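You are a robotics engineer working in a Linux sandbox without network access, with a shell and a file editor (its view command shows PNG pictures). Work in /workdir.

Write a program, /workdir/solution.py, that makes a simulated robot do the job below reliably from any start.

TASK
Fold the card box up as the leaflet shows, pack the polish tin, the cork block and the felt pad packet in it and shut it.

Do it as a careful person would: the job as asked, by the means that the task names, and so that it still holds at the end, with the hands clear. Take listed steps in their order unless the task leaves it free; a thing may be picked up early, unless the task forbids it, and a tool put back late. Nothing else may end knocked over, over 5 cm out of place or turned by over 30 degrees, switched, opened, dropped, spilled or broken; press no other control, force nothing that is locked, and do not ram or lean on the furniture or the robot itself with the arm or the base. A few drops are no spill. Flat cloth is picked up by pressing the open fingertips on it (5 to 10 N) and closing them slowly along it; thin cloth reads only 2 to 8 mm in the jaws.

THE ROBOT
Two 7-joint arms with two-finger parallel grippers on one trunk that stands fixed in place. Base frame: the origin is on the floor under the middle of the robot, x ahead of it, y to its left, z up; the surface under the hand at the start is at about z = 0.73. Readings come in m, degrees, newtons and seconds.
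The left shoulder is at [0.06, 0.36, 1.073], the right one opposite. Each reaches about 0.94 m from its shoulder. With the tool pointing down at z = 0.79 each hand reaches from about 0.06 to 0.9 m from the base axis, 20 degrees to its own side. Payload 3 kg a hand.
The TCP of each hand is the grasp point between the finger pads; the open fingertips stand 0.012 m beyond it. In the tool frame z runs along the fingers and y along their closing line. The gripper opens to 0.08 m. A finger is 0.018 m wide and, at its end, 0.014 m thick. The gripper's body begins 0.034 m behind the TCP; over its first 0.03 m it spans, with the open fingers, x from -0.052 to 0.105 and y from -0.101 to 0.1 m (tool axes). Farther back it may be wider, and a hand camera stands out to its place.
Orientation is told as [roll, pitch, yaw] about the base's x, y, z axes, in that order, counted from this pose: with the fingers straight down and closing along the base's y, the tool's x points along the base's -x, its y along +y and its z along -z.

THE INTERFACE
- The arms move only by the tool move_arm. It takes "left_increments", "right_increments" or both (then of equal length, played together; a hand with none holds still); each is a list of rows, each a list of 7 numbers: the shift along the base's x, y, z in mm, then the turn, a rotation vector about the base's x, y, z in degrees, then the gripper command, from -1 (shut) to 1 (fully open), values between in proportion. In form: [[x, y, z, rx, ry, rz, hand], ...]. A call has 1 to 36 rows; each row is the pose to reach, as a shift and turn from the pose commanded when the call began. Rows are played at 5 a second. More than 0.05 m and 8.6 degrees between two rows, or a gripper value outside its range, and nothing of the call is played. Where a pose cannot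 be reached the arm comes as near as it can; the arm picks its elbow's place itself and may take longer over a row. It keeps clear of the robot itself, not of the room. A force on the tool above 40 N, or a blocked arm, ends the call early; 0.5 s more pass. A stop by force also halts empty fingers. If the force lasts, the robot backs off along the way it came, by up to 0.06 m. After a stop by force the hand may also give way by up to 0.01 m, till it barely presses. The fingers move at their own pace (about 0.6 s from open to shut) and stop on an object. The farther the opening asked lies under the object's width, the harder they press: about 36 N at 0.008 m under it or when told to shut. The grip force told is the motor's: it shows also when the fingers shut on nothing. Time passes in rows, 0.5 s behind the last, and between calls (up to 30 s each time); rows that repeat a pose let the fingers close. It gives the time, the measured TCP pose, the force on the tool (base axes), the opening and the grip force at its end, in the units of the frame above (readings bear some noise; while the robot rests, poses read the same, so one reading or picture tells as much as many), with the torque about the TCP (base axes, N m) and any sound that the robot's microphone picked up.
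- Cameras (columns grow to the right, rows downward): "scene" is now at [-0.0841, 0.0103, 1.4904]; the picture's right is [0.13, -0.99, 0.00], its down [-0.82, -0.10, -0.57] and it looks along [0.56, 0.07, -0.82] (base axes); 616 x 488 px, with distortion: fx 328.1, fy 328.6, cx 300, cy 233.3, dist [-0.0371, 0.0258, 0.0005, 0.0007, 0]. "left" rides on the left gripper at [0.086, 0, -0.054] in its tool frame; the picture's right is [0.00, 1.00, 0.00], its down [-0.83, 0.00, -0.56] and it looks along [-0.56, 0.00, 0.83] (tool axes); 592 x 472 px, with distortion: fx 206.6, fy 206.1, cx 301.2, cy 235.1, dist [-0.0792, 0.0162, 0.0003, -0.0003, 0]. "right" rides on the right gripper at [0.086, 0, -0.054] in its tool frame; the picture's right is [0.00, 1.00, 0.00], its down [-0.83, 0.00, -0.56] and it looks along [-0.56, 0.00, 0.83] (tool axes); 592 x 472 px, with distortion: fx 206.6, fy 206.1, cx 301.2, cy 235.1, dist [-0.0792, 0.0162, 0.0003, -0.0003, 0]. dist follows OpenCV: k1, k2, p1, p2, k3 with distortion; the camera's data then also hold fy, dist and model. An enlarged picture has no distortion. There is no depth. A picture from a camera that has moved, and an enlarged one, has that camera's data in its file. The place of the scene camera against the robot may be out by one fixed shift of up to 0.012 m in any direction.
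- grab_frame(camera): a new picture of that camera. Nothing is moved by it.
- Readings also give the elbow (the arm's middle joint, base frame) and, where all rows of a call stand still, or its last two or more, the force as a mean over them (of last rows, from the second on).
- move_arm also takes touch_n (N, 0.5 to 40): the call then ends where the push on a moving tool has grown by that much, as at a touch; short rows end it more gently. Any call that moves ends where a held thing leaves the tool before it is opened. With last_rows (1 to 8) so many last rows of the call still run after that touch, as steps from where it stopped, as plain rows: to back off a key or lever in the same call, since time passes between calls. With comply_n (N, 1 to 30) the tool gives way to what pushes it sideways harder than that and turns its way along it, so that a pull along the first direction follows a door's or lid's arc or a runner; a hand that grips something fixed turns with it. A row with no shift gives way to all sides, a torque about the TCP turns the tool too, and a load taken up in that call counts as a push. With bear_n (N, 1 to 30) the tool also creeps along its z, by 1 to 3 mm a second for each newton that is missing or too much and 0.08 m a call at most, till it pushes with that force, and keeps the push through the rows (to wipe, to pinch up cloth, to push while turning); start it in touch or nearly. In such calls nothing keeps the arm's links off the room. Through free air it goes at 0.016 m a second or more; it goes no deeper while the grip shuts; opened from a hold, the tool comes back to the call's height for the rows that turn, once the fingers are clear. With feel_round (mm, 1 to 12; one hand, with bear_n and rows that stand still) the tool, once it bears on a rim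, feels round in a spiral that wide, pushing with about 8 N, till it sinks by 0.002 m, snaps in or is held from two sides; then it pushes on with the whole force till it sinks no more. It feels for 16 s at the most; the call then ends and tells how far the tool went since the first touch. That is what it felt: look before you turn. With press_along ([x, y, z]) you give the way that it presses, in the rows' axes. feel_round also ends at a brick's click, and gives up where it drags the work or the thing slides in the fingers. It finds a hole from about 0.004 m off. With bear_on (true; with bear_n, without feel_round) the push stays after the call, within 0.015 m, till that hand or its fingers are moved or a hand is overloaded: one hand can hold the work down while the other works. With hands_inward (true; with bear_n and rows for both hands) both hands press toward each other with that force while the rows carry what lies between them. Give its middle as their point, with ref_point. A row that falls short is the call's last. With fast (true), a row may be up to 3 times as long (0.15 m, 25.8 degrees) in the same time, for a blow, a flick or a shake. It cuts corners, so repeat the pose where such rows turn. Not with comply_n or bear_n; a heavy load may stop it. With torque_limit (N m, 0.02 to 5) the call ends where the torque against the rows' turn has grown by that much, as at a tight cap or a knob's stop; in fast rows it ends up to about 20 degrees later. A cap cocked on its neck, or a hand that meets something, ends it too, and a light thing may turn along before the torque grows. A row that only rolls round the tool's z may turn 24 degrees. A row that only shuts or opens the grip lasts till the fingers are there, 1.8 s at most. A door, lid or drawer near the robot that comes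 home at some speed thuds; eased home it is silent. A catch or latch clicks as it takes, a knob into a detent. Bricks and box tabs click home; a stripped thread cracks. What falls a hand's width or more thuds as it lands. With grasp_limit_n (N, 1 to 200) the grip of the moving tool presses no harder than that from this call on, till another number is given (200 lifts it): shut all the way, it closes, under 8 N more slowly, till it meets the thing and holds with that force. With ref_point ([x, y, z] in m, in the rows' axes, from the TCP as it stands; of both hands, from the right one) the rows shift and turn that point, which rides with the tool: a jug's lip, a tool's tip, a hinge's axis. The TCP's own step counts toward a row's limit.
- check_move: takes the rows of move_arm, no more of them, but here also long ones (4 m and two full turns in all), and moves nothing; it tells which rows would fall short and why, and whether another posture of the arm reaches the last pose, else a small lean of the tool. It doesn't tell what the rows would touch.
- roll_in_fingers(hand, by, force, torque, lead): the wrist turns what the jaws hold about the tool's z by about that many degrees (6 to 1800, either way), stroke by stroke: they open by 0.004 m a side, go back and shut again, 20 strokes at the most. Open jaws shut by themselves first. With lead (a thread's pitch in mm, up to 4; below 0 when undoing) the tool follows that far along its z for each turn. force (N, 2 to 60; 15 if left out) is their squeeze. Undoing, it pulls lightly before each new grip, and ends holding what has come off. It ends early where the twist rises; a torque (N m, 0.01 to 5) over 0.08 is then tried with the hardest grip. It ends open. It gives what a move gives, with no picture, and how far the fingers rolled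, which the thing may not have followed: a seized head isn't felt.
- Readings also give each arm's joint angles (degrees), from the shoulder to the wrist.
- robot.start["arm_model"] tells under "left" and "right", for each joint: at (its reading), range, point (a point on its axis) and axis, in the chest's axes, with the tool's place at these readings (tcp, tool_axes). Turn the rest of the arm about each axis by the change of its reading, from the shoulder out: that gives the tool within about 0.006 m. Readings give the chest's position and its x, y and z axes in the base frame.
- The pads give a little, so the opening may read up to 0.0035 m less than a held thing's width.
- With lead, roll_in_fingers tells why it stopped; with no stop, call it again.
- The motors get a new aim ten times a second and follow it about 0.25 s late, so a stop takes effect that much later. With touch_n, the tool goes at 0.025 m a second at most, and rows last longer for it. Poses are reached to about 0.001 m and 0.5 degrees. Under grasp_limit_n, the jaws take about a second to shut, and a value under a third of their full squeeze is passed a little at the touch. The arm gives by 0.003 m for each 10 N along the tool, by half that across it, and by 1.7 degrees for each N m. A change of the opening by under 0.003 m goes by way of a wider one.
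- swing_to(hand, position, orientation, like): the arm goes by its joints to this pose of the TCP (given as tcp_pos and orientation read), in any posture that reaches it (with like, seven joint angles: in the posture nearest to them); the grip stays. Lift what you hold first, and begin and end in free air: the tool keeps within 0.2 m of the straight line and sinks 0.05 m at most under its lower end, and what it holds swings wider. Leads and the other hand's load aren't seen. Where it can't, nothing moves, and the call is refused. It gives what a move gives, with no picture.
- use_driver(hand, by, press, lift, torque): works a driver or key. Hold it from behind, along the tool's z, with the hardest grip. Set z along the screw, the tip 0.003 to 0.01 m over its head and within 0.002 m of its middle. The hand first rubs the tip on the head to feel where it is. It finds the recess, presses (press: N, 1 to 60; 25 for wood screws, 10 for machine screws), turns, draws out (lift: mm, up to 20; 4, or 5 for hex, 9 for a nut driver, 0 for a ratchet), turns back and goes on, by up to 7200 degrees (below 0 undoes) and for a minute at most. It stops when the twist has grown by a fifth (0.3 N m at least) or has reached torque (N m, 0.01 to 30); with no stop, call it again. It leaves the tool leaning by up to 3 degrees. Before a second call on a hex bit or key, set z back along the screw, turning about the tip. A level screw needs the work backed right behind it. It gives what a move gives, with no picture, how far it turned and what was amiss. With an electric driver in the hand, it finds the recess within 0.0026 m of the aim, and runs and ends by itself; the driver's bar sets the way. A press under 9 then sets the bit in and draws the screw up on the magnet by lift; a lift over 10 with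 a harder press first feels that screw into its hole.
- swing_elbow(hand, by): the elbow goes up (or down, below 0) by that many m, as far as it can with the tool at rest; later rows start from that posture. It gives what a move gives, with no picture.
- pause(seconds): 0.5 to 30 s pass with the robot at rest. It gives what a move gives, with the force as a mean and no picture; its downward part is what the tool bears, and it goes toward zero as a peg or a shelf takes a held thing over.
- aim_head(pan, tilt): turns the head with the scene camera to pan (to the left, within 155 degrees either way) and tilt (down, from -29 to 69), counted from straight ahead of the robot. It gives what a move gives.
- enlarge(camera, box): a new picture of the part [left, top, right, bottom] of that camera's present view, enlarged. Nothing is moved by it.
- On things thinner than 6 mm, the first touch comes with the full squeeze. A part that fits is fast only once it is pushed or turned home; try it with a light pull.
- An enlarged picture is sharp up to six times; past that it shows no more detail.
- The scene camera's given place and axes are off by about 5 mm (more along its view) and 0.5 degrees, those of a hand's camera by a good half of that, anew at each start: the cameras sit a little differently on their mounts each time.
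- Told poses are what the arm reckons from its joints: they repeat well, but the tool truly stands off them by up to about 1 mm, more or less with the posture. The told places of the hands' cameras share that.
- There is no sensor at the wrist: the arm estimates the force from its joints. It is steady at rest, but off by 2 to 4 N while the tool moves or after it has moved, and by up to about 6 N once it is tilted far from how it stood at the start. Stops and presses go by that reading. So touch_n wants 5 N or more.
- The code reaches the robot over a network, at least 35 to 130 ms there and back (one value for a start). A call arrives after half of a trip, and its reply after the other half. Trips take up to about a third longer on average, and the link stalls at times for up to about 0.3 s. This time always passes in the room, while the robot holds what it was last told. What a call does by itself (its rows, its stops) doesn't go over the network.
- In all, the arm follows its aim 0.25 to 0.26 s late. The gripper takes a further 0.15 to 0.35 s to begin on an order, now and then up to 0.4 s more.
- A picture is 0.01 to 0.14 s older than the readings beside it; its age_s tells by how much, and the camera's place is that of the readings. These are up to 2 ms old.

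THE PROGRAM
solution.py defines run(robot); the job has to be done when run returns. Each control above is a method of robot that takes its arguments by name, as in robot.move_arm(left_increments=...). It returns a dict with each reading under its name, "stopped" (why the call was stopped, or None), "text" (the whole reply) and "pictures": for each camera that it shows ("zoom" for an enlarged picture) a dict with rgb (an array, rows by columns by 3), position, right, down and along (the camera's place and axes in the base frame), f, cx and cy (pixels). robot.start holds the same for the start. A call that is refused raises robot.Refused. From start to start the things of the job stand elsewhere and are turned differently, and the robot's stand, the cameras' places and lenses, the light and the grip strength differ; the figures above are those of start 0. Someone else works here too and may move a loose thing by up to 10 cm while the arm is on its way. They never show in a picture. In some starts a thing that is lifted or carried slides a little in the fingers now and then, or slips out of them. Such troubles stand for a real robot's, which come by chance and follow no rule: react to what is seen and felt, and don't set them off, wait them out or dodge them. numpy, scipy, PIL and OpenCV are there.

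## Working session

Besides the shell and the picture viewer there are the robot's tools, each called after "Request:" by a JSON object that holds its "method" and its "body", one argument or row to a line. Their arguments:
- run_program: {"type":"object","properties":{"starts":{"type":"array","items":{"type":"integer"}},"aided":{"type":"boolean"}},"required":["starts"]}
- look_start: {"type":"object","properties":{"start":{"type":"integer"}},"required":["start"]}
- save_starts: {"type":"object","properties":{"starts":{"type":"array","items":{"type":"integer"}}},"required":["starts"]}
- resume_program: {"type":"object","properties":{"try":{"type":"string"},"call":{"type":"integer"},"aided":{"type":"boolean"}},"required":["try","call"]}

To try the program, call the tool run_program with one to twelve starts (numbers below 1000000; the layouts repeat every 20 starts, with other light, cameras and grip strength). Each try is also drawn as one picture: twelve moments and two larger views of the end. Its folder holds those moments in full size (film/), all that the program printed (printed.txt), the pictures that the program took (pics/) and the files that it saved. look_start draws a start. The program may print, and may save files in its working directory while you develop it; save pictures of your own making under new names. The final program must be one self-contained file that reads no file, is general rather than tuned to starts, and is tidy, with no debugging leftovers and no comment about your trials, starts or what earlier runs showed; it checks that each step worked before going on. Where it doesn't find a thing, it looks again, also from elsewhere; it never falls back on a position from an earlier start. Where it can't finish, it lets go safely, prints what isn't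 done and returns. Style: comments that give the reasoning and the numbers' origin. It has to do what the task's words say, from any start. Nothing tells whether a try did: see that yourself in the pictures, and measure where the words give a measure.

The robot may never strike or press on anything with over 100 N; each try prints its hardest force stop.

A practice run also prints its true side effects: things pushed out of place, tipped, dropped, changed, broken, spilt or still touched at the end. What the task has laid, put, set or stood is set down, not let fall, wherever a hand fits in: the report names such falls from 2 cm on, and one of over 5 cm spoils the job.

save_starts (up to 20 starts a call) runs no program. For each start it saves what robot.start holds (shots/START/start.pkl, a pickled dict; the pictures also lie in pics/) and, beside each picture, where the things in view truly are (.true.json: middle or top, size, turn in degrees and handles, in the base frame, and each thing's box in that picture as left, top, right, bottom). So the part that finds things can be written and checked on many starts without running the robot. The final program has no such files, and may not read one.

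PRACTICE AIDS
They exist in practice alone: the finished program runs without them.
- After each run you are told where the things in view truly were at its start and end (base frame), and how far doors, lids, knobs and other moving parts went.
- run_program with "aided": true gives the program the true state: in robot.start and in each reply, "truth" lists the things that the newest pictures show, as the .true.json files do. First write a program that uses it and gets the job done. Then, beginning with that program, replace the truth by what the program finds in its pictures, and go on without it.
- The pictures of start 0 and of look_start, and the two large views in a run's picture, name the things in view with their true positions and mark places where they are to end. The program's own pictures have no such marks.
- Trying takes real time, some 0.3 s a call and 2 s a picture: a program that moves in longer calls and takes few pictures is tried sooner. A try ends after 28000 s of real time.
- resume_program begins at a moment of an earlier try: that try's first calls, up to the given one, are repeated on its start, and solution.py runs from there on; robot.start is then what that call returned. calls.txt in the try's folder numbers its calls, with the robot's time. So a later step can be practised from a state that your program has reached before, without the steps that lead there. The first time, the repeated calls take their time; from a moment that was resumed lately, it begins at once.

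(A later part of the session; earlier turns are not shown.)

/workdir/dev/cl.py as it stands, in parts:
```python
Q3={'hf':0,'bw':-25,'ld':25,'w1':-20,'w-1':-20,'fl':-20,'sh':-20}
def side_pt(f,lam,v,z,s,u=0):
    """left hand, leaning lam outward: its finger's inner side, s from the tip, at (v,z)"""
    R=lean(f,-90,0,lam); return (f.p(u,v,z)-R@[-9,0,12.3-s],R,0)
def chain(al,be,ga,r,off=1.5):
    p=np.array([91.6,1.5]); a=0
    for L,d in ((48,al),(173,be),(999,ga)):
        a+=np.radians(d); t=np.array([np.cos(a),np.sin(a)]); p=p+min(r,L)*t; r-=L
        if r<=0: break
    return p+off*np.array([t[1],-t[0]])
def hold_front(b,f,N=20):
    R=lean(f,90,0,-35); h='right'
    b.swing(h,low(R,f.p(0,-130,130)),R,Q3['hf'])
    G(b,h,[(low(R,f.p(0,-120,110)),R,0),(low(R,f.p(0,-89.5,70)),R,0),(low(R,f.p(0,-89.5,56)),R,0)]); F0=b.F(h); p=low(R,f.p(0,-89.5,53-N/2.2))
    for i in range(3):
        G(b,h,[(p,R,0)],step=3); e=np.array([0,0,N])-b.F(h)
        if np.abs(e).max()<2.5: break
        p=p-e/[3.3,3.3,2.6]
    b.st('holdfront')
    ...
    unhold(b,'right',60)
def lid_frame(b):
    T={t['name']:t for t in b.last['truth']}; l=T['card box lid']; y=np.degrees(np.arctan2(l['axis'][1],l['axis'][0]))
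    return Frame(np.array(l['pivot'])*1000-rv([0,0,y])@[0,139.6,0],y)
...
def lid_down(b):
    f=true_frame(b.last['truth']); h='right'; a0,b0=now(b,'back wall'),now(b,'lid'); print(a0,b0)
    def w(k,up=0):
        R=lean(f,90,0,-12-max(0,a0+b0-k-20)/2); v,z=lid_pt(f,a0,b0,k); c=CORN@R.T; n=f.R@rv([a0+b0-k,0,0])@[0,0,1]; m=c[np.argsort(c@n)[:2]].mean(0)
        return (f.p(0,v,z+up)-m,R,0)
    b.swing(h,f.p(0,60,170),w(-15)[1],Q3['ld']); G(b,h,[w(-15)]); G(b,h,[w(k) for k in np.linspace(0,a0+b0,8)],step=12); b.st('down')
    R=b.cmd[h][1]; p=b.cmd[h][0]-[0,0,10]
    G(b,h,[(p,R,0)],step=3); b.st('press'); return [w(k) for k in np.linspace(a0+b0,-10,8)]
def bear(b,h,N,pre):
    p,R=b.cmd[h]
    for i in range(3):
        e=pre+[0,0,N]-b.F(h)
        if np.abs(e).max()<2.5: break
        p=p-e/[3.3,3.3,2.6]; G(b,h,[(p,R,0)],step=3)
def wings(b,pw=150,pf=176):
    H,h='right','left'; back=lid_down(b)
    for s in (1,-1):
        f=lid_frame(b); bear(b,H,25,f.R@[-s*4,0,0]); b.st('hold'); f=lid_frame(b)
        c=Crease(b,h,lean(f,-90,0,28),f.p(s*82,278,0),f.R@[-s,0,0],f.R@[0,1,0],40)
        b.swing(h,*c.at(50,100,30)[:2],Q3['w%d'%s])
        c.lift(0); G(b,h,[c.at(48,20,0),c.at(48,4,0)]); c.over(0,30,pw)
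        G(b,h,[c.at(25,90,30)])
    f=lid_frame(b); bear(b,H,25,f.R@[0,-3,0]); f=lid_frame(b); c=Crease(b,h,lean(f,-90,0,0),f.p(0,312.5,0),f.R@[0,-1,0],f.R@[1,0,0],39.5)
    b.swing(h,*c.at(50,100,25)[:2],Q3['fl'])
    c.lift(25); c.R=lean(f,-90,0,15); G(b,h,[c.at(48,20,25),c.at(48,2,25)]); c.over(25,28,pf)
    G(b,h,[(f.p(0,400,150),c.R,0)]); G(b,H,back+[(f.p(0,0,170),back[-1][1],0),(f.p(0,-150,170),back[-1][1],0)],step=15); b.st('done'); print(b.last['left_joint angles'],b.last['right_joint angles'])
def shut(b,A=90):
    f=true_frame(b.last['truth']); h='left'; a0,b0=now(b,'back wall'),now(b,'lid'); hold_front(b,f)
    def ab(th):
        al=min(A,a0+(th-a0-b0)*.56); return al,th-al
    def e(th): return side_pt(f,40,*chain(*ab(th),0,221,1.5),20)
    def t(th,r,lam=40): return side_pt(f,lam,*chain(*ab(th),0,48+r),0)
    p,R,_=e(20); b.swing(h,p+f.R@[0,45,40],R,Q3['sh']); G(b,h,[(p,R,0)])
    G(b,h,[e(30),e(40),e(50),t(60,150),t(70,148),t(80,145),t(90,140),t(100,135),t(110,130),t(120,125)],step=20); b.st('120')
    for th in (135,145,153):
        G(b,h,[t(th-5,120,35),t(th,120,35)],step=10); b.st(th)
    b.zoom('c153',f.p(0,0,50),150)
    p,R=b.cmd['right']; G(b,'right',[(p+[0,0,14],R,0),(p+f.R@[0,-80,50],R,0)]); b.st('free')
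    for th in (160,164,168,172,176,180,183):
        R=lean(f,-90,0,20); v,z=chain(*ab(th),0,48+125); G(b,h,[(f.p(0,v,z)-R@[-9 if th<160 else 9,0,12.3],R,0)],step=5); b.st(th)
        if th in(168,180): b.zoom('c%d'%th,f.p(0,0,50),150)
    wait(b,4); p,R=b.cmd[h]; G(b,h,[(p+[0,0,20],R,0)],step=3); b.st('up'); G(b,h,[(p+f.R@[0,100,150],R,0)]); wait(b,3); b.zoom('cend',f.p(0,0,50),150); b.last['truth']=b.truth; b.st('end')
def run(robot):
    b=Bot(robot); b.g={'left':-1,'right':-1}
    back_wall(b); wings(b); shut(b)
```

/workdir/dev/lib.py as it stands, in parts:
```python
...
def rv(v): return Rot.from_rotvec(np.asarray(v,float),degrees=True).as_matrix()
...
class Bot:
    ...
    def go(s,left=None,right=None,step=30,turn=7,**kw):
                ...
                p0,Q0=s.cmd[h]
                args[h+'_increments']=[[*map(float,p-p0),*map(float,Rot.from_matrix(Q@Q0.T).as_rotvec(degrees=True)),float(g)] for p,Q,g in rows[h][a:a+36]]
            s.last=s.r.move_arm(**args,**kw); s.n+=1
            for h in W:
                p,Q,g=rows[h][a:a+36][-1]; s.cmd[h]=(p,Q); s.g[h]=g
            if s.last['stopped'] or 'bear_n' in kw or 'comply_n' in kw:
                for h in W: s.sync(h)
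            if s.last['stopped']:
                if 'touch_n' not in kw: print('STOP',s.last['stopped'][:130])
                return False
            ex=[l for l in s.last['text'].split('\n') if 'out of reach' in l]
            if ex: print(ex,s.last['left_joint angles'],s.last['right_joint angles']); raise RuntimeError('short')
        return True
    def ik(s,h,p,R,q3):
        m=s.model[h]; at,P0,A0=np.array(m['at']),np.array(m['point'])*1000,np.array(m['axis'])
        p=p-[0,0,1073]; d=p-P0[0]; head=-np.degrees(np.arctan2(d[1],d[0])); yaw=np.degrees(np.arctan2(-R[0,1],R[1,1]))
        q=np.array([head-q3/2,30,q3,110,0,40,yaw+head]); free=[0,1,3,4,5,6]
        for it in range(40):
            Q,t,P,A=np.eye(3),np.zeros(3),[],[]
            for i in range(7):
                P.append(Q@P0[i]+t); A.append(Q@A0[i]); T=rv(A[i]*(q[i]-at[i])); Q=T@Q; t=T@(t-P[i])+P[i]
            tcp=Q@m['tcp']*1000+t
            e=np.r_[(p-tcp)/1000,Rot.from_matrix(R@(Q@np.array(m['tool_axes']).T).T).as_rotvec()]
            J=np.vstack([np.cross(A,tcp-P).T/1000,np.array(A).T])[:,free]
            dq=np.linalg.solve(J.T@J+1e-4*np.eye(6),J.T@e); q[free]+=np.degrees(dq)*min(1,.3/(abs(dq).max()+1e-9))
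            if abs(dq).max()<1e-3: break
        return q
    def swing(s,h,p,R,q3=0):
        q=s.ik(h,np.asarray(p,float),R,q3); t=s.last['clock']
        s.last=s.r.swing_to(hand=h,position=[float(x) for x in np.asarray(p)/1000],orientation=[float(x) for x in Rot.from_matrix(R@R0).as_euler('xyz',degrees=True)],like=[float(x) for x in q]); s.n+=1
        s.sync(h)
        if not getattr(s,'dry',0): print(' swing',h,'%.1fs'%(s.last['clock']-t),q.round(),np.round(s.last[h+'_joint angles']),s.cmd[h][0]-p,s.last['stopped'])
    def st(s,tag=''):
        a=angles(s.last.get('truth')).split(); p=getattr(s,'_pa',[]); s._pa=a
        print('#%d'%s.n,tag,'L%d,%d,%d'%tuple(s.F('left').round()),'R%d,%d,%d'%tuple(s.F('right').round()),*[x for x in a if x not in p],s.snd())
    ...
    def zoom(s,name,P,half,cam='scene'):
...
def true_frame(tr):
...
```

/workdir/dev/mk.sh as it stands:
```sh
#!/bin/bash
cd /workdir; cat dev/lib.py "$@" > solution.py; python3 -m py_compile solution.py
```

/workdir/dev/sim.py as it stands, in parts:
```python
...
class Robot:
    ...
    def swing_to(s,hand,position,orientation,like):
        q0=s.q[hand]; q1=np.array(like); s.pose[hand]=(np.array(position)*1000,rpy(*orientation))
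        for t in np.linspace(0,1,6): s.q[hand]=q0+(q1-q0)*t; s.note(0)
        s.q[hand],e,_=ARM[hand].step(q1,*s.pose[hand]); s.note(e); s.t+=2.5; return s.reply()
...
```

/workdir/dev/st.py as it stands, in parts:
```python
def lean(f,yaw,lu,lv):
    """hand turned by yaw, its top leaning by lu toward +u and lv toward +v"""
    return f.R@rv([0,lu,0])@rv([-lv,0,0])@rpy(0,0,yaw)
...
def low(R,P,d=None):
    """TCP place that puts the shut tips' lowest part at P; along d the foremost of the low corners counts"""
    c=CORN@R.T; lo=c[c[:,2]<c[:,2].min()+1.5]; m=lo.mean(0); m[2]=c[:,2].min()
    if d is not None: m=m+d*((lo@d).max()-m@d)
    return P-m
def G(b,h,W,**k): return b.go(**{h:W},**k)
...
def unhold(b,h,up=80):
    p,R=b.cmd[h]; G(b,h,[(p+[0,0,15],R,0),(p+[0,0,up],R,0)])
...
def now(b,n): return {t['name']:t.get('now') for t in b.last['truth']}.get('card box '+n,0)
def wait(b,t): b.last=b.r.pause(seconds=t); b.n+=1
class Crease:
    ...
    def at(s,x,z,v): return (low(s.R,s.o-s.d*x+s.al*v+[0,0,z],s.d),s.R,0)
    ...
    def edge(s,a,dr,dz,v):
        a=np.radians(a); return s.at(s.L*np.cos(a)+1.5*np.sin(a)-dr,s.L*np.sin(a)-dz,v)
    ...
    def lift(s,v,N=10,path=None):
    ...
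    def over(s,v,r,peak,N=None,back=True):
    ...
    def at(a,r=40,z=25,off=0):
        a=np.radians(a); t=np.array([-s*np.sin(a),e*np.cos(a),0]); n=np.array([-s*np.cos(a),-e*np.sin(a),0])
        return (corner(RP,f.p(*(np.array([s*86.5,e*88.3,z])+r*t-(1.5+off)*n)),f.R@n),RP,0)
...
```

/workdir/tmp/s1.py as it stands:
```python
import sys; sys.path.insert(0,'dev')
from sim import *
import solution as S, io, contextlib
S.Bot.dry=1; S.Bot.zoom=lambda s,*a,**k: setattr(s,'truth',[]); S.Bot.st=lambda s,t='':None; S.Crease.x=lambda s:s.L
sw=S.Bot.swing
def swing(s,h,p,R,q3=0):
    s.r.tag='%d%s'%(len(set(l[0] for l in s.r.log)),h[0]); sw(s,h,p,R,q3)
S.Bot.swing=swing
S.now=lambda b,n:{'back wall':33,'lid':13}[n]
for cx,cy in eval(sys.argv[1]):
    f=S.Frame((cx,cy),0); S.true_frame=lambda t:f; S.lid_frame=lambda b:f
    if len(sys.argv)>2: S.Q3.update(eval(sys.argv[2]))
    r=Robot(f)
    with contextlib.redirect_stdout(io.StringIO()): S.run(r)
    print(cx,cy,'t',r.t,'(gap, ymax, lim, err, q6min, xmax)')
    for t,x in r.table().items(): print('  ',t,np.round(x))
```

View /workdir/runs/026_start18/film.png

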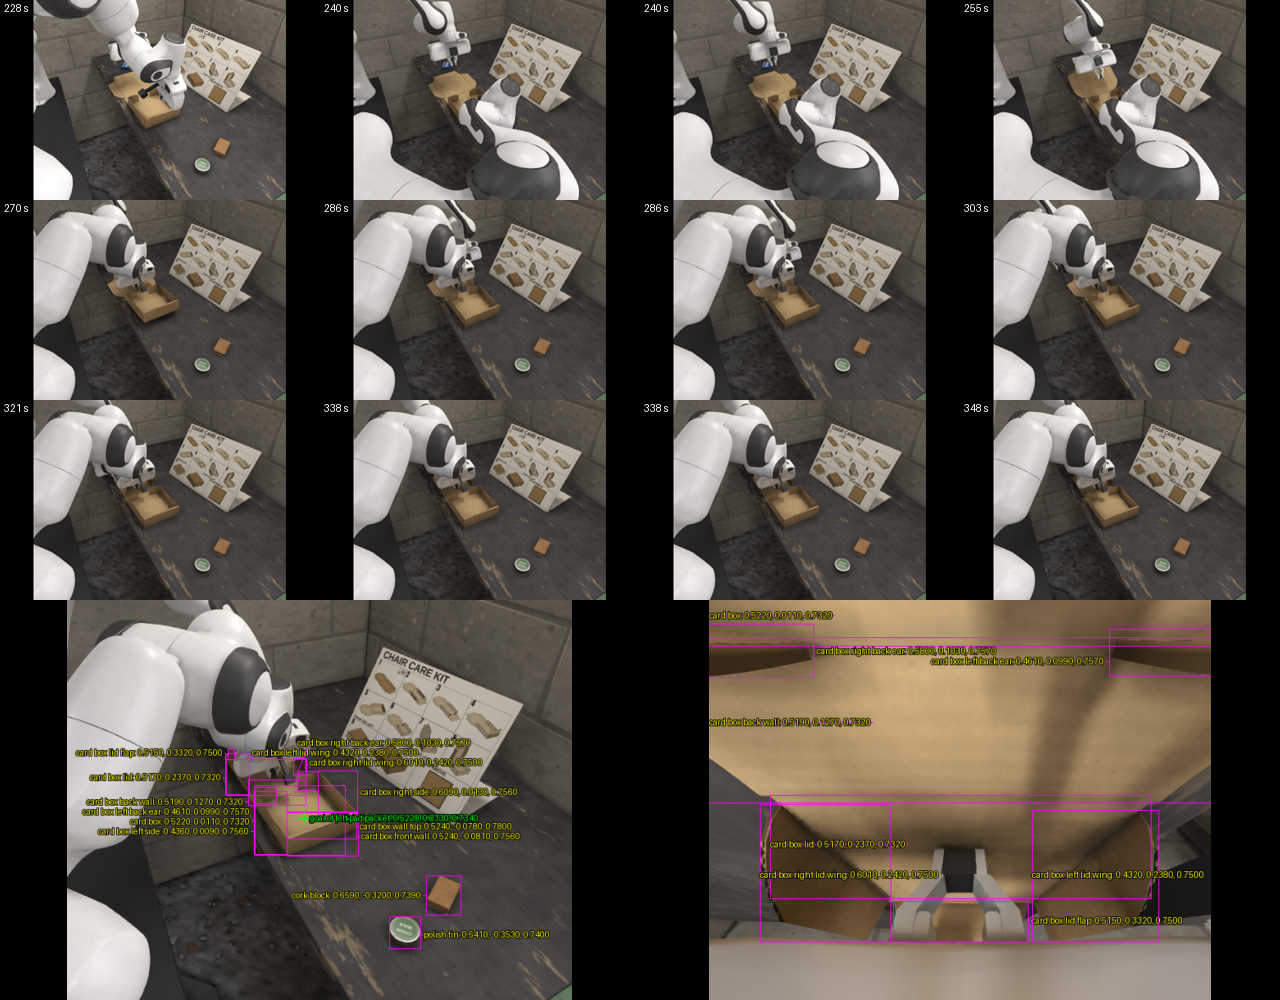

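```bash
cd /workdir
python3 - <<'E'
s=open('/workdir/dev/lib.py').read()
s=s.replace("head=-np.degrees(np.arctan2(d[1],d[0])); yaw=np.degrees(np.arctan2(-R[0,1],R[1,1]))","sg=1 if h=='left' else -1; head=-sg*np.degrees(np.arctan2(d[1],d[0])); yaw=sg*np.degrees(np.arctan2(-R[0,1],R[1,1]))")
s=s.replace("q=np.array([head-q3/2,30,q3,110,0,40,yaw+head])","q=np.array([head-q3,30,q3,110,0,40,yaw+head])")
open('/workdir/dev/lib.py','w').write(s)
s=open('/workdir/dev/cl.py').read()
a=s.index("def hold_front"); e=s.index("def lid_frame")
s=s[:a]+'''def hold_front(b,f,lam,v,N=20):
    R=lean(f,90,0,-lam); h='right'
    b.swing(h,low(R,f.p(0,-110,130)),R,Q3['hf'])
    G(b,h,[(low(R,f.p(0,v,70)),R,0),(low(R,f.p(0,v,56)),R,0)]); G(b,h,[(low(R,f.p(0,v,53-N/2.2)),R,0)],step=3); bear(b,h,N,np.zeros(3))
    b.st('holdfront')
def back_wall(b):
    f=true_frame(b.last['truth']); h='left'; hold_front(b,f,8,-96)
    b.swing(h,*side_pt(f,30,365,110,0)[:2],Q3['bw'])
    p,R=b.cmd['right']; G(b,'right',[(p+f.R@[0,-12,0],R,0)],step=3); b.st('tip')
    G(b,h,[side_pt(f,30,365,34,0),side_pt(f,30,327,34,0)],step=15); G(b,'right',[(p,R,0)],step=3); b.st('under')
    def pol(th,r,lam=40): return side_pt(f,lam,91.6+r*np.cos(np.radians(th)),r*np.sin(np.radians(th)),0)
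    t=[pol(15,236,36),pol(25,232),pol(35,228),pol(50,224),pol(65,215),pol(77,200),pol(81,160),pol(82,115),pol(83,70),pol(87,40),pol(94,36)]
    for k in ((0,2),(2,4),(4,6),(6,8),(8,9),(9,11)):
        G(b,h,t[k[0]:k[1]],step=20); b.st('t%d'%k[1])
    G(b,h,t[-2:0:-1]); p,R=b.cmd[h]; G(b,h,[(p+f.R@[0,60,0],R,0)]); b.st('back'); print(b.last['left_joint angles'])
    unhold(b,'right',60)
'''+s[e:]
s=s.replace("now(b,'lid'); hold_front(b,f)","now(b,'lid'); hold_front(b,f,35,-89)")
open('/workdir/dev/cl.py','w').write(s)
E
dev/mk.sh dev/st.py dev/cl.py; python3 tmp/s1.py "[(523,0)]"
```

```text
523 0 t 178.19999999999996 (gap, ymax, lim, err, q6min, xmax)
   0r [187. 479.  40.   0.  19.  43.]
   1l [126. 534.  34.   0.  18.  61.]
   2r [114. 534.  40.   0.  14.  73.]
   3l [ 27. 534.  40.   0.  30. 213.]
   4l [ 25. 488.   9.   0.  30. 144.]
   5l [  6. 530.  14.   0.  15.  91.]
   6r [408. 530.  32.   0.  30.  49.]
   7l [ 36. 530.  32.   0.  23.  49.]
```

Request:
{"method": "resume_program", "body": {
  "try": "023_start18",
  "call": 115,
  "aided": true
}}

```text
start 18: the program crashed; ended at 318 s after 50 calls; force stops 1, the hardest at 40 N; side effects: care box lid is still touched; care box left dust is still touched; picture: runs/027_start18/film.png
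truly, at the start (base frame, m): card box middle [0.617, -0.029, 0.731], turned 1.0 degrees; polish tin middle [0.541, -0.353, 0.74], turned 129.0 degrees; card box inside top [0.617, -0.027, 0.733], turned 1.0 degrees; cork block middle [0.659, -0.32, 0.739], turned 30.0 degrees; felt pad packet middle [0.55, 0.424, 0.74], turned 58.0 degrees; card box lid middle [0.612, 0.198, 0.731], turned to 0.0 degrees (shut 90.0, open 0.0); card box right lid wing middle [0.713, 0.203, 0.731], turned to 0.0 degrees (shut 90.0, open 0.0); card box left lid wing middle [0.511, 0.199, 0.731], turned to 0.0 degrees (shut 90.0, open 0.0); card box back wall middle [0.615, 0.087, 0.731], turned to -0.0 degrees (shut 90.0, open 0.0); card box lid flap middle [0.61, 0.303, 0.731], turned to 0.0 degrees (shut 90.0, open 0.0); card box right back ear middle [0.725, 0.089, 0.731], turned to 0.0 degrees (shut 90.0, open 0.0); card box left back ear middle [0.504, 0.084, 0.731], turned to 0.0 degrees (shut 90.0, open 0.0); card box inner wall middle [0.621, -0.199, 0.731], turned to 0.0 degrees (shut 90.0, open 0.0); leaflet middle [0.875, 0.05, 0.863], turned -80.0 degrees; card box wall top middle [0.62, -0.172, 0.731], turned to -0.0 degrees (shut 90.0, open 0.0); card box front wall middle [0.62, -0.144, 0.731], turned to -0.0 degrees (shut 90.0, open 0.0)
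truly, at the end (base frame, m): card box middle [0.537, -0.217, 0.761], turned 2.0 degrees; polish tin middle [0.541, -0.353, 0.74], turned 129.0 degrees; card box inside top [0.537, -0.215, 0.762], turned 2.0 degrees; cork block middle [0.659, -0.32, 0.739], turned 30.0 degrees; felt pad packet middle [0.55, 0.424, 0.74], turned 58.0 degrees; card box lid middle [0.527, 0.005, 0.731], turned to 1.8 degrees (shut 90.0, open 0.0); card box left lid wing middle [0.437, 0.004, 0.748], turned to 64.4 degrees (shut 90.0, open 0.0); card box back wall middle [0.532, -0.106, 0.732], turned to 16.4 degrees (shut 90.0, open 0.0); card box right lid wing middle [0.612, 0.012, 0.75], turned to 82.5 degrees (shut 90.0, open 0.0); card box left back ear middle [0.474, -0.126, 0.756], turned to 86.2 degrees (shut 90.0, open 0.0); card box right back ear middle [0.592, -0.121, 0.756], turned to 84.9 degrees (shut 90.0, open 0.0); card box lid flap middle [0.523, 0.111, 0.732], turned to 0.9 degrees (shut 90.0, open 0.0); card box left side middle [0.45, -0.213, 0.784], turned to 90.3 degrees (shut 90.0, open 0.0); card box right side middle [0.623, -0.206, 0.784], turned to 90.1 degrees (shut 90.0, open 0.0); card box inner wall middle [0.54, -0.29, 0.811], turned to 89.5 degrees (shut 90.0, open 0.0); card box wall top middle [0.54, -0.286, 0.835], turned to 89.7 degrees (shut 90.0, open 0.0)
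truly, parts that move: card box lid turns from 90 (shut) to 0 (open) degrees: 0 at the start, -1 to 14.9 on the way, 1.8 at the end; card box right lid wing turns from 90 (shut) to 0 (open) degrees: 0 at the start, 0 to 143.8 on the way, 82.5 at the end; card box left lid wing turns from 90 (shut) to 0 (open) degrees: 0 at the start, 0 to 64.4 on the way, 64.4 at the end; card box back wall turns from 90 (shut) to 0 (open) degrees: -0 at the start, -0.3 to 66.3 on the way, 16.4 at the end; card box lid flap turns from 90 (shut) to 0 (open) degrees: 0 at the start, -0.5 to 2.4 on the way, 0.9 at the end; card box right back ear turns from 90 (shut) to 0 (open) degrees: 0 at the start, 0 to 86.4 on the way, 84.9 at the end; card box left back ear turns from 90 (shut) to 0 (open) degrees: 0 at the start, 0 to 87 on the way, 86.2 at the end; card box inner wall turns from 90 (shut) to 0 (open) degrees: 0 at the start, 0 to 90.9 on the way, 89.5 at the end
.1
 swing right 1.9s [  -6.   10.   25.  137.   34.   32. -102.] [  -5.   10.   25.  137.   34.   32. -102.] [ 0.1 -0.4  0.3] None
#21 down L0,0,2 R-2,-2,6 537,-217,762 y3 t18 bw=16 lid=2 
#22 press L0,0,2 R-8,-4,26 
#24 hold L0,0,2 R-4,-1,24 
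 swing left 1.7s [  38.   37.  -20.  104.   60.   44. -110.] [  39.   38.  -22.  104.   60.   45. -110.] [-0.4  0.1 -0.2] None
#29 edge -2.9 F 10.1 pen 3.5 z 2.6 L10,0,2 R-7,-1,27 Rw=2 
#30 lift L0,1,2 R-6,0,26 537,-216,762 
#32 rel L0,0,1 R-8,-1,28 
#33 top L8,1,2 R-8,0,27 538,-216,762 Rw=42 
#35 peak L2,0,8 R-7,1,27 wt=90 Rw=142 
#36 held L2,0,7 R-6,1,27 Rw=144 
#37 rel L0,1,1 R-6,1,26 Rw=82 
#40 hold L0,0,2 R5,1,23 
 swing left 2.1s [  64.    7.  -20.  151.   89.   21. -127.] [  62.    7.  -17.  151.   90.   20. -127.] [-0.3 -1.1 -0.3] None
#44 edge -2.1 F 11.9 pen 2.9 z 1.1 L-12,2,5 R5,1,24 wt=90 
#45 lift L-9,3,1 R6,1,22 537,-217,761 y2 Lw=28 
#47 rel L0,1,2 R6,1,22 Lw=10 
#48 top L-5,0,1 R6,1,23 Lw=47 
['left hand out of reach, approached as far as the arm can: row 8 (row 8: the arm would meet the other arm; short by 0.007 m and 0.0 degrees)'] [125.7, 95.1, -74.4, 144.9, 132.4, 94.2, -107.7] [25.4, 37.6, 9.8, 122.9, 17.5, 13.4, -76.2]
Traceback (most recent call last):
  File "solution.py", line 298, in run
    back_wall(b); wings(b); shut(b)
                  ~~~~~^^^
  File "solution.py", line 274, in wings
    c.lift(0); G(b,h,[c.at(48,20,0),c.at(48,4,0)]); c.over(0,30,pw)
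                                                    ~~~~~~^^^^^^^^^
  File "solution.py", line 188, in over
    G(b,h,[s.at(L+3,3,v)]+[s.edge(a,3,9+max(0,a-40)/20,v) for a in(18,30,40,50,60,70,80)]+[s.face(a,r,v,2) for a in list(range(90,peak,10))+[peak]],step=10); b.st('peak')
    ~^^^^^^^^^^^^^^^^^^^^^^^^^^^^^^^^^^^^^^^^^^^^^^^^^^^^^^^^^^^^^^^^^^^^^^^^^^^^^^^^^^^^^^^^^^^^^^^^^^^^^^^^^^^^^^^^^^^^^^^^^^^^^^^^^^^^^^^^^^^^^^^^^^^^^^^
  File "solution.py", line 143, in G
    def G(b,h,W,**k): return b.go(**{h:W},**k)
                             ~~~~^^^^^^^^^^^^^
  File "solution.py", line 71, in go
    if ex: print(ex,s.last['left_joint angles'],s.last['right_joint angles']); raise RuntimeError('short')
                                                                               ^^^^^^^^^^^^^^^^^^^^^^^^^^^
RuntimeError: short
```

```bash
cd /workdir; cut -c1-170 runs/027_start18/printed.txt | grep -v swing | head -24
```

```text
#5 holdfront L0,1,2 R1,-1,19 box 523,2,732 y2 t0 Rs=90 Ls=90 Lfe=90 Rbe=85 Lbe=87 fw=89 wt=88 iw=91 
#7 tip L0,0,2 R2,-1,17 523,0,752 t13 lid=-1 
#9 under L0,1,2 R2,-4,18 523,2,734 t2 fw=90 wt=89 iw=90 lid=7 fl=1 
#10 t2 L0,1,2 R3,-4,16 523,2,736 t3 lid=13 fl=2 
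#11 t4 L0,2,1 R2,-4,17 523,2,737 t4 lid=14 
#12 t6 L0,2,2 R2,0,17 523,2,734 t1 fw=89 wt=90 bw=66 lid=12 
STOP stopped in row 3 (right hand): the force on the tool passed its limit at 40 N (the readings are from after the stop); the commande
#13 t8 L0,0,2 R1,-1,0 528,-69,746 t9 Rbe=86 Lbe=87 lid=15 
#14 t9 L0,1,2 R1,0,1 534,-200,731 t0 Rbe=85 Lbe=86 bw=18 lid=7 fl=1 
#15 t11 L-1,0,2 R1,0,0 536,-222,742 t7 bw=17 
#17 back L0,0,2 R0,-2,3 536,-223,731 t0 bw=18 
[3.8, 18.0, -17.2, 137.3, 60.0, 54.2, -150.1]
18.0 7.1
#21 down L0,0,2 R-2,-2,6 537,-217,762 y3 t18 bw=16 lid=2 
#22 press L0,0,2 R-8,-4,26 
#24 hold L0,0,2 R-4,-1,24 
#29 edge -2.9 F 10.1 pen 3.5 z 2.6 L10,0,2 R-7,-1,27 Rw=2 
#30 lift L0,1,2 R-6,0,26 537,-216,762 
#32 rel L0,0,1 R-8,-1,28 
#33 top L8,1,2 R-8,0,27 538,-216,762 Rw=42 
#35 peak L2,0,8 R-7,1,27 wt=90 Rw=142 
#36 held L2,0,7 R-6,1,27 Rw=144 
#37 rel L0,1,1 R-6,1,26 Rw=82 
#40 hold L0,0,2 R5,1,23 
```

```bash
cd /workdir
python3 - <<'E'
s=open('/workdir/dev/lib.py').read()
s=s.replace("                if 'touch_n' not in kw: print('STOP',s.last['stopped'][:130])\n","                if 'touch_n' not in kw: s.st('STOP '+s.last['stopped'][:130]); raise RuntimeError('stop')\n")
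s=s.replace("if not getattr(s,'dry',0): print(' swing'","if abs(q-s.last[h+'_joint angles']).max()>15: print(' swing'")
open('/workdir/dev/lib.py','w').write(s)
s=open('/workdir/dev/cl.py').read()
s=s.replace("hold_front(b,f,8,-96)","hold_front(b,f,0,-88)").replace("hold_front(b,f,35,-89)","hold_front(b,f,35,-88)")
s=s.replace("    back_wall(b); wings(b); shut(b)","    try: back_wall(b); wings(b); shut(b)\n    except RuntimeError as e: print(e)")
s=s.replace("((0,2),(2,4),(4,6),(6,8),(8,9),(9,11))","((0,2),(2,4),(4,6),(6,7),(7,8),(8,9),(9,11))")
open('/workdir/dev/cl.py','w').write(s)
E
dev/mk.sh dev/st.py dev/cl.py
```

```text
(no output)
```

Request:
{"method": "resume_program", "body": {
  "try": "023_start18",
  "call": 115,
  "aided": true
}}

```text
start 18: the program ran to its end; ended at 256 s after 16 calls; force stops 1, the hardest at 40 N; side effects: care box flap is still touched; picture: runs/028_start18/film.png
truly, at the start (base frame, m): card box middle [0.617, -0.029, 0.731], turned 1.0 degrees; polish tin middle [0.541, -0.353, 0.74], turned 129.0 degrees; card box inside top [0.617, -0.027, 0.733], turned 1.0 degrees; cork block middle [0.659, -0.32, 0.739], turned 30.0 degrees; felt pad packet middle [0.55, 0.424, 0.74], turned 58.0 degrees; card box lid middle [0.612, 0.198, 0.731], turned to 0.0 degrees (shut 90.0, open 0.0); card box right lid wing middle [0.713, 0.203, 0.731], turned to 0.0 degrees (shut 90.0, open 0.0); card box left lid wing middle [0.511, 0.199, 0.731], turned to 0.0 degrees (shut 90.0, open 0.0); card box back wall middle [0.615, 0.087, 0.731], turned to -0.0 degrees (shut 90.0, open 0.0); card box lid flap middle [0.61, 0.303, 0.731], turned to 0.0 degrees (shut 90.0, open 0.0); card box right back ear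 middle [0.725, 0.089, 0.731], turned to 0.0 degrees (shut 90.0, open 0.0); card box left back ear middle [0.504, 0.084, 0.731], turned to 0.0 degrees (shut 90.0, open 0.0); card box inner wall middle [0.621, -0.199, 0.731], turned to 0.0 degrees (shut 90.0, open 0.0); leaflet middle [0.875, 0.05, 0.863], turned -80.0 degrees; card box wall top middle [0.62, -0.172, 0.731], turned to -0.0 degrees (shut 90.0, open 0.0); card box front wall middle [0.62, -0.144, 0.731], turned to -0.0 degrees (shut 90.0, open 0.0)
truly, at the end (base frame, m): card box middle [0.523, -0.042, 0.731], turned 2.0 degrees; polish tin middle [0.541, -0.353, 0.74], turned 129.0 degrees; card box inside top [0.523, -0.04, 0.733], turned 2.0 degrees; cork block middle [0.659, -0.32, 0.739], turned 30.0 degrees; card box wall top middle [0.526, -0.13, 0.779], turned to 94.1 degrees (shut 90.0, open 0.0); card box inner wall middle [0.526, -0.126, 0.755], turned to 85.0 degrees (shut 90.0, open 0.0); card box front wall middle [0.526, -0.133, 0.756], turned to 89.4 degrees (shut 90.0, open 0.0); card box back wall middle [0.52, 0.062, 0.752], turned to 59.4 degrees (shut 90.0, open 0.0); card box lid middle [0.519, 0.097, 0.856], turned to 15.1 degrees (shut 90.0, open 0.0); card box left back ear middle [0.461, 0.046, 0.755], turned to 87.9 degrees (shut 90.0, open 0.0); card box right back ear middle [0.58, 0.049, 0.755], turned to 87.7 degrees (shut 90.0, open 0.0); card box right side middle [0.61, -0.039, 0.756], turned to 90.1 degrees (shut 90.0, open 0.0); card box left side middle [0.437, -0.044, 0.756], turned to 90.3 degrees (shut 90.0, open 0.0); card box left lid wing middle [0.419, 0.095, 0.859], turned to 0.0 degrees (shut 90.0, open 0.0); card box right lid wing middle [0.62, 0.101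, 0.859], turned to 0.1 degrees (shut 90.0, open 0.0); card box lid flap middle [0.518, 0.125, 0.959], turned to 1.2 degrees (shut 90.0, open 0.0)
truly, parts that move: card box lid turns from 90 (shut) to 0 (open) degrees: 0 at the start, -1 to 23.3 on the way, 15.1 at the end; card box right lid wing turns from 90 (shut) to 0 (open) degrees: 0 at the start, 0 to 0.1 on the way, 0.1 at the end; card box left lid wing turns from 90 (shut) to 0 (open) degrees: 0 at the start, 0 to 0 on the way, 0 at the end; card box back wall turns from 90 (shut) to 0 (open) degrees: -0 at the start, -0.2 to 77.7 on the way, 59.4 at the end; card box lid flap turns from 90 (shut) to 0 (open) degrees: 0 at the start, -0.5 to 2.3 on the way, 1.2 at the end; card box right back ear turns from 90 (shut) to 0 (open) degrees: 0 at the start, 0 to 88.8 on the way, 87.7 at the end; card box left back ear turns from 90 (shut) to 0 (open) degrees: 0 at the start, 0 to 88.9 on the way, 87.9 at the end; card box inner wall turns from 90 (shut) to 0 (open) degrees: 0 at the start, 0 to 90.9 on the way, 85 at the end
#5 holdfront L0,1,2 R-1,-2,19 box 523,2,732 y2 t0 Rs=90 Ls=90 Lfe=90 Rbe=85 Lbe=87 fw=90 wt=89 iw=90 
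#7 tip L1,-1,2 R2,-1,20 523,-1,753 t13 fw=89 wt=90 iw=89 lid=-1 
#9 under L0,0,2 R1,-3,19 523,2,734 t2 fw=90 wt=93 iw=86 lid=7 fl=1 
#10 t2 L0,1,2 R2,-4,18 523,2,735 lid=13 fl=2 
#11 t4 L0,3,1 R2,-4,18 523,2,737 t3 lid=14 
#12 t6 L0,2,2 R1,-1,20 523,2,734 t1 wt=94 bw=66 lid=12 
#13 t7 L1,2,3 R1,0,18 523,2,733 fw=89 iw=85 bw=64 lid=23 fl=1 
#14 t8 L1,2,2 R0,0,19 523,2,732 Rbe=88 Lbe=88 bw=69 
#15 t9 L1,2,2 R1,1,18 523,1,732 t0 Ls=90 Rbe=89 Lbe=89 bw=78 lid=18 
#16 STOP stopped in row 3 (right hand): the force on the tool passed its limit at 40 N (the readings are from after the stop); the commande L1,0,2 R0,0,0 523,-41,731 Rs=90 Rbe=88 Lbe=88 bw=60 lid=15 
stop
```

```bash
cd /workdir
python3 - <<'E'
s=open('/workdir/dev/cl.py').read()
s=s.replace("pol(50,224),pol(65,215),pol(77,200),pol(81,160),pol(82,115),pol(83,70),pol(87,40),pol(94,36)]","pol(50,224),pol(60,223),pol(70,223),pol(80,223),pol(90,223),pol(97,222),pol(103,221)]")
s=s.replace("((0,2),(2,4),(4,6),(6,7),(7,8),(8,9),(9,11))","((0,4),(4,7),(7,8),(8,10))").replace("'hf':0","'hf':15")
open('/workdir/dev/cl.py','w').write(s)
E
dev/mk.sh dev/st.py dev/cl.py;  python3 tmp/s1.py "[(523,0)]"
```

```text
523 0 t 175.39999999999995 (gap, ymax, lim, err, q6min, xmax)
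   0r [178. 479.  42.   0.  24.  44.]
   1l [ 76. 534.  34.   0.  24.  57.]
   2r [114. 534.  40.   0.  14.  73.]
   3l [ 27. 534.  40.   0.  30. 213.]
   4l [ 25. 488.   9.   0.  30. 144.]
   5l [  6. 530.  14.   0.  15.  91.]
   6r [413. 530.  32.   0.  24.  49.]
   7l [ 35. 530.  32.   0.  23.  49.]
```

Request:
{"method": "resume_program", "body": {
  "try": "023_start18",
  "call": 115,
  "aided": true
}}

```text
start 18: the program ran to its end; ended at 372 s after 76 calls; force stops 1, the hardest at 42 N; side effects: care box lid is still touched; picture: runs/029_start18/film.png
truly, at the start (base frame, m): card box middle [0.617, -0.029, 0.731], turned 1.0 degrees; polish tin middle [0.541, -0.353, 0.74], turned 129.0 degrees; card box inside top [0.617, -0.027, 0.733], turned 1.0 degrees; cork block middle [0.659, -0.32, 0.739], turned 30.0 degrees; felt pad packet middle [0.55, 0.424, 0.74], turned 58.0 degrees; card box lid middle [0.612, 0.198, 0.731], turned to 0.0 degrees (shut 90.0, open 0.0); card box right lid wing middle [0.713, 0.203, 0.731], turned to 0.0 degrees (shut 90.0, open 0.0); card box left lid wing middle [0.511, 0.199, 0.731], turned to 0.0 degrees (shut 90.0, open 0.0); card box back wall middle [0.615, 0.087, 0.731], turned to -0.0 degrees (shut 90.0, open 0.0); card box lid flap middle [0.61, 0.303, 0.731], turned to 0.0 degrees (shut 90.0, open 0.0); card box right back ear middle [0.725, 0.089, 0.731], turned to 0.0 degrees (shut 90.0, open 0.0); card box left back ear middle [0.504, 0.084, 0.731], turned to 0.0 degrees (shut 90.0, open 0.0); card box inner wall middle [0.621, -0.199, 0.731], turned to 0.0 degrees (shut 90.0, open 0.0); leaflet middle [0.875, 0.05, 0.863], turned -80.0 degrees; card box wall top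 middle [0.62, -0.172, 0.731], turned to -0.0 degrees (shut 90.0, open 0.0); card box front wall middle [0.62, -0.144, 0.731], turned to -0.0 degrees (shut 90.0, open 0.0)
truly, at the end (base frame, m): card box middle [0.527, -0.008, 0.731], turned -2.0 degrees; polish tin middle [0.541, -0.353, 0.74], turned 129.0 degrees; card box inside top [0.527, -0.006, 0.733], turned -2.0 degrees; cork block middle [0.659, -0.32, 0.739], turned 30.0 degrees; card box wall top middle [0.523, -0.096, 0.779], turned to 92.2 degrees (shut 90.0, open 0.0); card box lid middle [0.528, 0.026, 0.844], turned to 40.9 degrees (shut 90.0, open 0.0); card box inner wall middle [0.523, -0.092, 0.755], turned to 87.0 degrees (shut 90.0, open 0.0); card box front wall middle [0.523, -0.1, 0.756], turned to 89.4 degrees (shut 90.0, open 0.0); card box lid flap middle [0.526, -0.028, 0.928], turned to -51.6 degrees (shut 90.0, open 0.0); card box left lid wing middle [0.442, 0.013, 0.835], turned to 79.8 degrees (shut 90.0, open 0.0); card box right lid wing middle [0.612, 0.007, 0.835], turned to 80.3 degrees (shut 90.0, open 0.0); card box right side middle [0.613, -0.011, 0.756], turned to 89.5 degrees (shut 90.0, open 0.0); card box back wall middle [0.53, 0.084, 0.756], turned to 90.6 degrees (shut 90.0, open 0.0); card box left side middle [0.44, -0.004, 0.756], turned to 89.5 degrees (shut 90.0, open 0.0); card box left back ear middle [0.47, 0.082, 0.756], turned to 91.9 degrees (shut 90.0, open 0.0); card box right back ear middle [0.59, 0.077, 0.756], turned to 91.8 degrees (shut 90.0, open 0.0)
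truly, parts that move: card box lid turns from 90 (shut) to 0 (open) degrees: 0 at the start, -1.3 to 41.6 on the way, 40.9 at the end; card box right lid wing turns from 90 (shut) to 0 (open) degrees: 0 at the start, 0 to 143.5 on the way, 80.3 at the end; card box left lid wing turns from 90 (shut) to 0 (open) degrees: 0 at the start, 0 to 143.9 on the way, 79.8 at the end; card box back wall turns from 90 (shut) to 0 (open) degrees: -0 at the start, -0.2 to 90.9 on the way, 90.6 at the end; card box lid flap turns from 90 (shut) to 0 (open) degrees: 0 at the start, -102.2 to 51.1 on the way, -51.6 at the end; card box right back ear turns from 90 (shut) to 0 (open) degrees: 0 at the start, 0 to 91.8 on the way, 91.8 at the end; card box left back ear turns from 90 (shut) to 0 (open) degrees: 0 at the start, 0 to 91.9 on the way, 91.9 at the end; card box inner wall turns from 90 (shut) to 0 (open) degrees: 0 at the start, 0 to 90.9 on the way, 87 at the end
#5 holdfront L0,1,2 R-1,-2,20 box 523,2,732 y2 t0 Rs=90 Ls=90 Lfe=90 Rbe=85 Lbe=87 fw=90 wt=89 iw=90 
#7 tip L0,-1,2 R2,-2,20 523,0,752 t13 fw=89 wt=91 iw=88 lid=-1 
#9 under L0,1,2 R-1,-3,20 523,2,734 t2 fw=90 wt=92 iw=87 lid=7 fl=1 
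#10 t4 L0,0,1 R0,-4,21 523,2,737 t4 lid=14 fl=2 
#11 t7 L0,2,2 R0,-2,20 524,2,736 t3 Lbe=88 lid=13 fl=-1 
#12 t8 L0,2,1 R1,-1,20 524,2,735 t2 bw=79 lid=12 
#13 t10 L0,2,3 R0,-1,20 524,2,733 t1 fw=89 bw=90 lid=15 
#15 back L0,0,2 R0,1,20 524,2,732 t0 Rbe=85 Lbe=87 
[6.6, 18.4, -19.7, 137.0, 60.5, 54.8, -149.8]
0 0.2
#19 down L0,0,3 R1,0,1 522,14,767 t23 Lbe=86 bw=23 
#20 press L0,0,3 R-4,-4,19 
#23 hold L0,0,3 R-4,0,23 
#27 edge -1.7 F 10.4 pen 3.3 z 1.9 L10,2,2 R-4,-1,24 523,14,767 Rw=2 
#28 lift L11,3,0 R-4,1,24 524,15,767 y3 Rw=31 
#30 rel L1,1,2 R-4,1,23 Rw=12 
#31 top L3,1,-3 R-4,0,23 Rw=50 
#33 peak L1,2,8 R-4,0,24 Rw=142 
#34 held L1,2,8 R-4,0,23 Rw=144 
#35 rel L-1,1,2 R-4,0,24 Rw=82 
#37 hold L0,0,3 R2,2,23 
#42 edge -2.2 F 11.1 pen 3.6 z 0.8 L-11,1,8 R2,2,23 
#43 lift L-8,2,0 R4,1,23 523,14,767 y2 Lw=27 
#45 rel L1,1,2 R2,2,24 Lw=9 
#46 top L-5,0,0 R3,1,24 Lw=46 
#48 peak L1,-1,7 R2,1,23 Lw=143 
#49 held L2,-1,7 R3,1,23 Lw=144 
#50 rel L-1,1,2 R3,1,22 Lw=83 
#56 edge 0.1 F 13.0 pen 5.1 z 0.6 L-1,13,2 R0,-2,25 
#57 lift L-2,15,5 R-1,-4,25 522,13,767 fl=31 
#59 rel L-2,1,4 R-1,-4,25 fl=11 
#60 top L0,4,0 R-1,-4,24 fl=51 
#62 peak L1,1,2 R0,-5,25 fl=14 
#63 held L1,1,2 R0,-5,25 
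#64 rel L0,1,1 R0,-5,25 
#66 done L0,0,1 R2,0,2 522,5,731 t0 Lfe=90 fw=89 
[-25.5, 5.6, 16.8, 144.2, 23.4, 34.6, -117.1] [-6.8, 10.1, 29.6, 137.3, 13.4, 30.0, -81.0]
#70 holdfront L-1,0,1 R-1,-1,19 Lbe=86 bw=23 
#73 120 L-1,1,4 R0,0,18 bw=90 lid=22 Rw=82 Lw=83 fl=-102 
#74 135 L-1,2,3 R0,0,18 522,5,732 lid=40 fl=-52 
#75 145 L-3,25,28 R2,-9,16 527,-1,731 y0 Lfe=91 fw=91 bw=91 lid=42 Rw=81 Lw=80 
#76 STOP stopped in row 2 (left hand): the force on the tool passed its limit at 42 N (the readings are from after the stop); the commanded L1,2,4 R2,-2,3 527,-8,731 y-2 Lfe=90 fw=89 lid=41 Rw=80 
stop
```

```bash
cd /workdir; cut -c1-150 runs/029_start18/printed.txt | head -16
```

```text
#5 holdfront L0,1,2 R-1,-2,20 box 523,2,732 y2 t0 Rs=90 Ls=90 Lfe=90 Rbe=85 Lbe=87 fw=90 wt=89 iw=90 
#7 tip L0,-1,2 R2,-2,20 523,0,752 t13 fw=89 wt=91 iw=88 lid=-1 
#9 under L0,1,2 R-1,-3,20 523,2,734 t2 fw=90 wt=92 iw=87 lid=7 fl=1 
#10 t4 L0,0,1 R0,-4,21 523,2,737 t4 lid=14 fl=2 
#11 t7 L0,2,2 R0,-2,20 524,2,736 t3 Lbe=88 lid=13 fl=-1 
#12 t8 L0,2,1 R1,-1,20 524,2,735 t2 bw=79 lid=12 
#13 t10 L0,2,3 R0,-1,20 524,2,733 t1 fw=89 bw=90 lid=15 
#15 back L0,0,2 R0,1,20 524,2,732 t0 Rbe=85 Lbe=87 
[6.6, 18.4, -19.7, 137.0, 60.5, 54.8, -149.8]
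0 0.2
#19 down L0,0,3 R1,0,1 522,14,767 t23 Lbe=86 bw=23 
#20 press L0,0,3 R-4,-4,19 
#23 hold L0,0,3 R-4,0,23 
#27 edge -1.7 F 10.4 pen 3.3 z 1.9 L10,2,2 R-4,-1,24 523,14,767 Rw=2 
#28 lift L11,3,0 R-4,1,24 524,15,767 y3 Rw=31 
#30 rel L1,1,2 R-4,1,23 Rw=12 
```

```bash
cd /workdir
python3 - <<'E'
s=open('/workdir/dev/cl.py').read()
s=s.replace("a0,b0=now(b,'back wall'),now(b,'lid'); print(a0,b0)","a0,b0=25,0").replace("a0,b0=now(b,'back wall'),now(b,'lid'); hold_front","a0,b0=22,0; hold_front")
s=s.replace("def wings(b,pw=150,pf=176)","def wings(b,pw=172,pf=155)")
s=s.replace("c.lift(25); c.R=lean(f,-90,0,15); G(b,h,[c.at(48,20,25),c.at(48,2,25)]); c.over(25,28,pf)","""c.lift(25,N=8); G(b,h,[c.at(48,20,25),c.at(48,3,25)])
    def fp(a,r,lam):
        a=np.radians(a); return side_pt(f,lam,312.5+r*np.cos(a),1.5+r*np.sin(a),0,25)
    G(b,h,[c.at(42,3,25)]+[c.edge(a,3,9,25) for a in(18,30,40)]+[fp(a,r,l) for a,r,l in((45,30,5),(60,30,12),(75,30,20),(90,30,25),(105,30,25),(120,30,25),(135,30,25),(pf-5,30,25))],step=10); b.st('flap'); wait(b,4)
    G(b,h,[fp(a,31,25) for a in(130,110,90,70)]); b.st('rel')""")
a=s.index("    def ab(th):"); e=s.index("def run(")
s=s[:a]+'''    def ab(th):
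        al=min(A,a0+(th-a0-b0)*.83); return al,th-al
    def e(th): return side_pt(f,36,*chain(*ab(th),0,221,1.5),26)
    def t(th,r,lam=40):
        R=lean(f,-90,0,lam); n=f.R@rv([th,0,0])@[0,0,1]; return (f.p(0,*chain(*ab(th),0,48+r))-R@[0,0,12.3]-n*9*abs(R[:,0]@n),R,0)
    p,R,_=e(13); b.swing(h,p+f.R@[0,45,60],R,Q3['sh']); G(b,h,[(p+f.R@[0,25,0],R,0),(p,R,0)])
    G(b,h,[e(20),e(30),e(40),e(50)]+[t(th,152,36) for th in range(60,121,10)],step=20); b.st('120')
    for th in (130,136,145,153,158,162,166,170):
        G(b,h,[t(th-4,np.interp(th-4,[120,150],[152,140]),36),t(th,np.interp(th,[120,150],[152,140]),36)],step=10); b.st(th)
        if th in(130,162): b.zoom('c%d'%th,f.p(0,0,50),150)
    p,R=b.cmd['right']; G(b,'right',[(p+f.R@[0,-3,10],R,0),(p+f.R@[0,-20,18],R,0),(p+f.R@[0,-80,50],R,0)],step=10); b.st('free')
    for th in (174,177,180,182):
        G(b,h,[t(th,140,36)],step=5); b.st(th)
    b.zoom('c180',f.p(0,0,50),150)
    wait(b,4); b.st('held'); p,R=b.cmd[h]; G(b,h,[(p+[0,0,20],R,0)],step=3); b.st('up'); G(b,h,[(p+f.R@[0,100,150],R,0)]); wait(b,3); b.zoom('cend',f.p(0,0,50),150); b.last['truth']=b.truth; b.st('end')
'''+s[e:]
s=s.replace("try: back_wall(b); wings(b)","try: wings(b)").replace("hold_front(b,f,35,-88)","hold_front(b,f,38,-88)")
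open('/workdir/dev/cl.py','w').write(s)
E
dev/mk.sh dev/st.py dev/cl.py;  python3 tmp/s1.py "[(523,0)]"
```

```text
523 0 t 151.40000000000003 (gap, ymax, lim, err, q6min, xmax)
   0r [ 76. 479.  43.   0.  19.  73.]
   1l [ 27. 479.  43.   0.  28. 213.]
   2l [ 27. 488.   9.   0.  28. 144.]
   3l [ 32. 522.  14.   0.  15.  91.]
   4r [406. 522.  30.   0.  27.  50.]
   5l [ -0. 523.  30.   0.  26.  62.]
```

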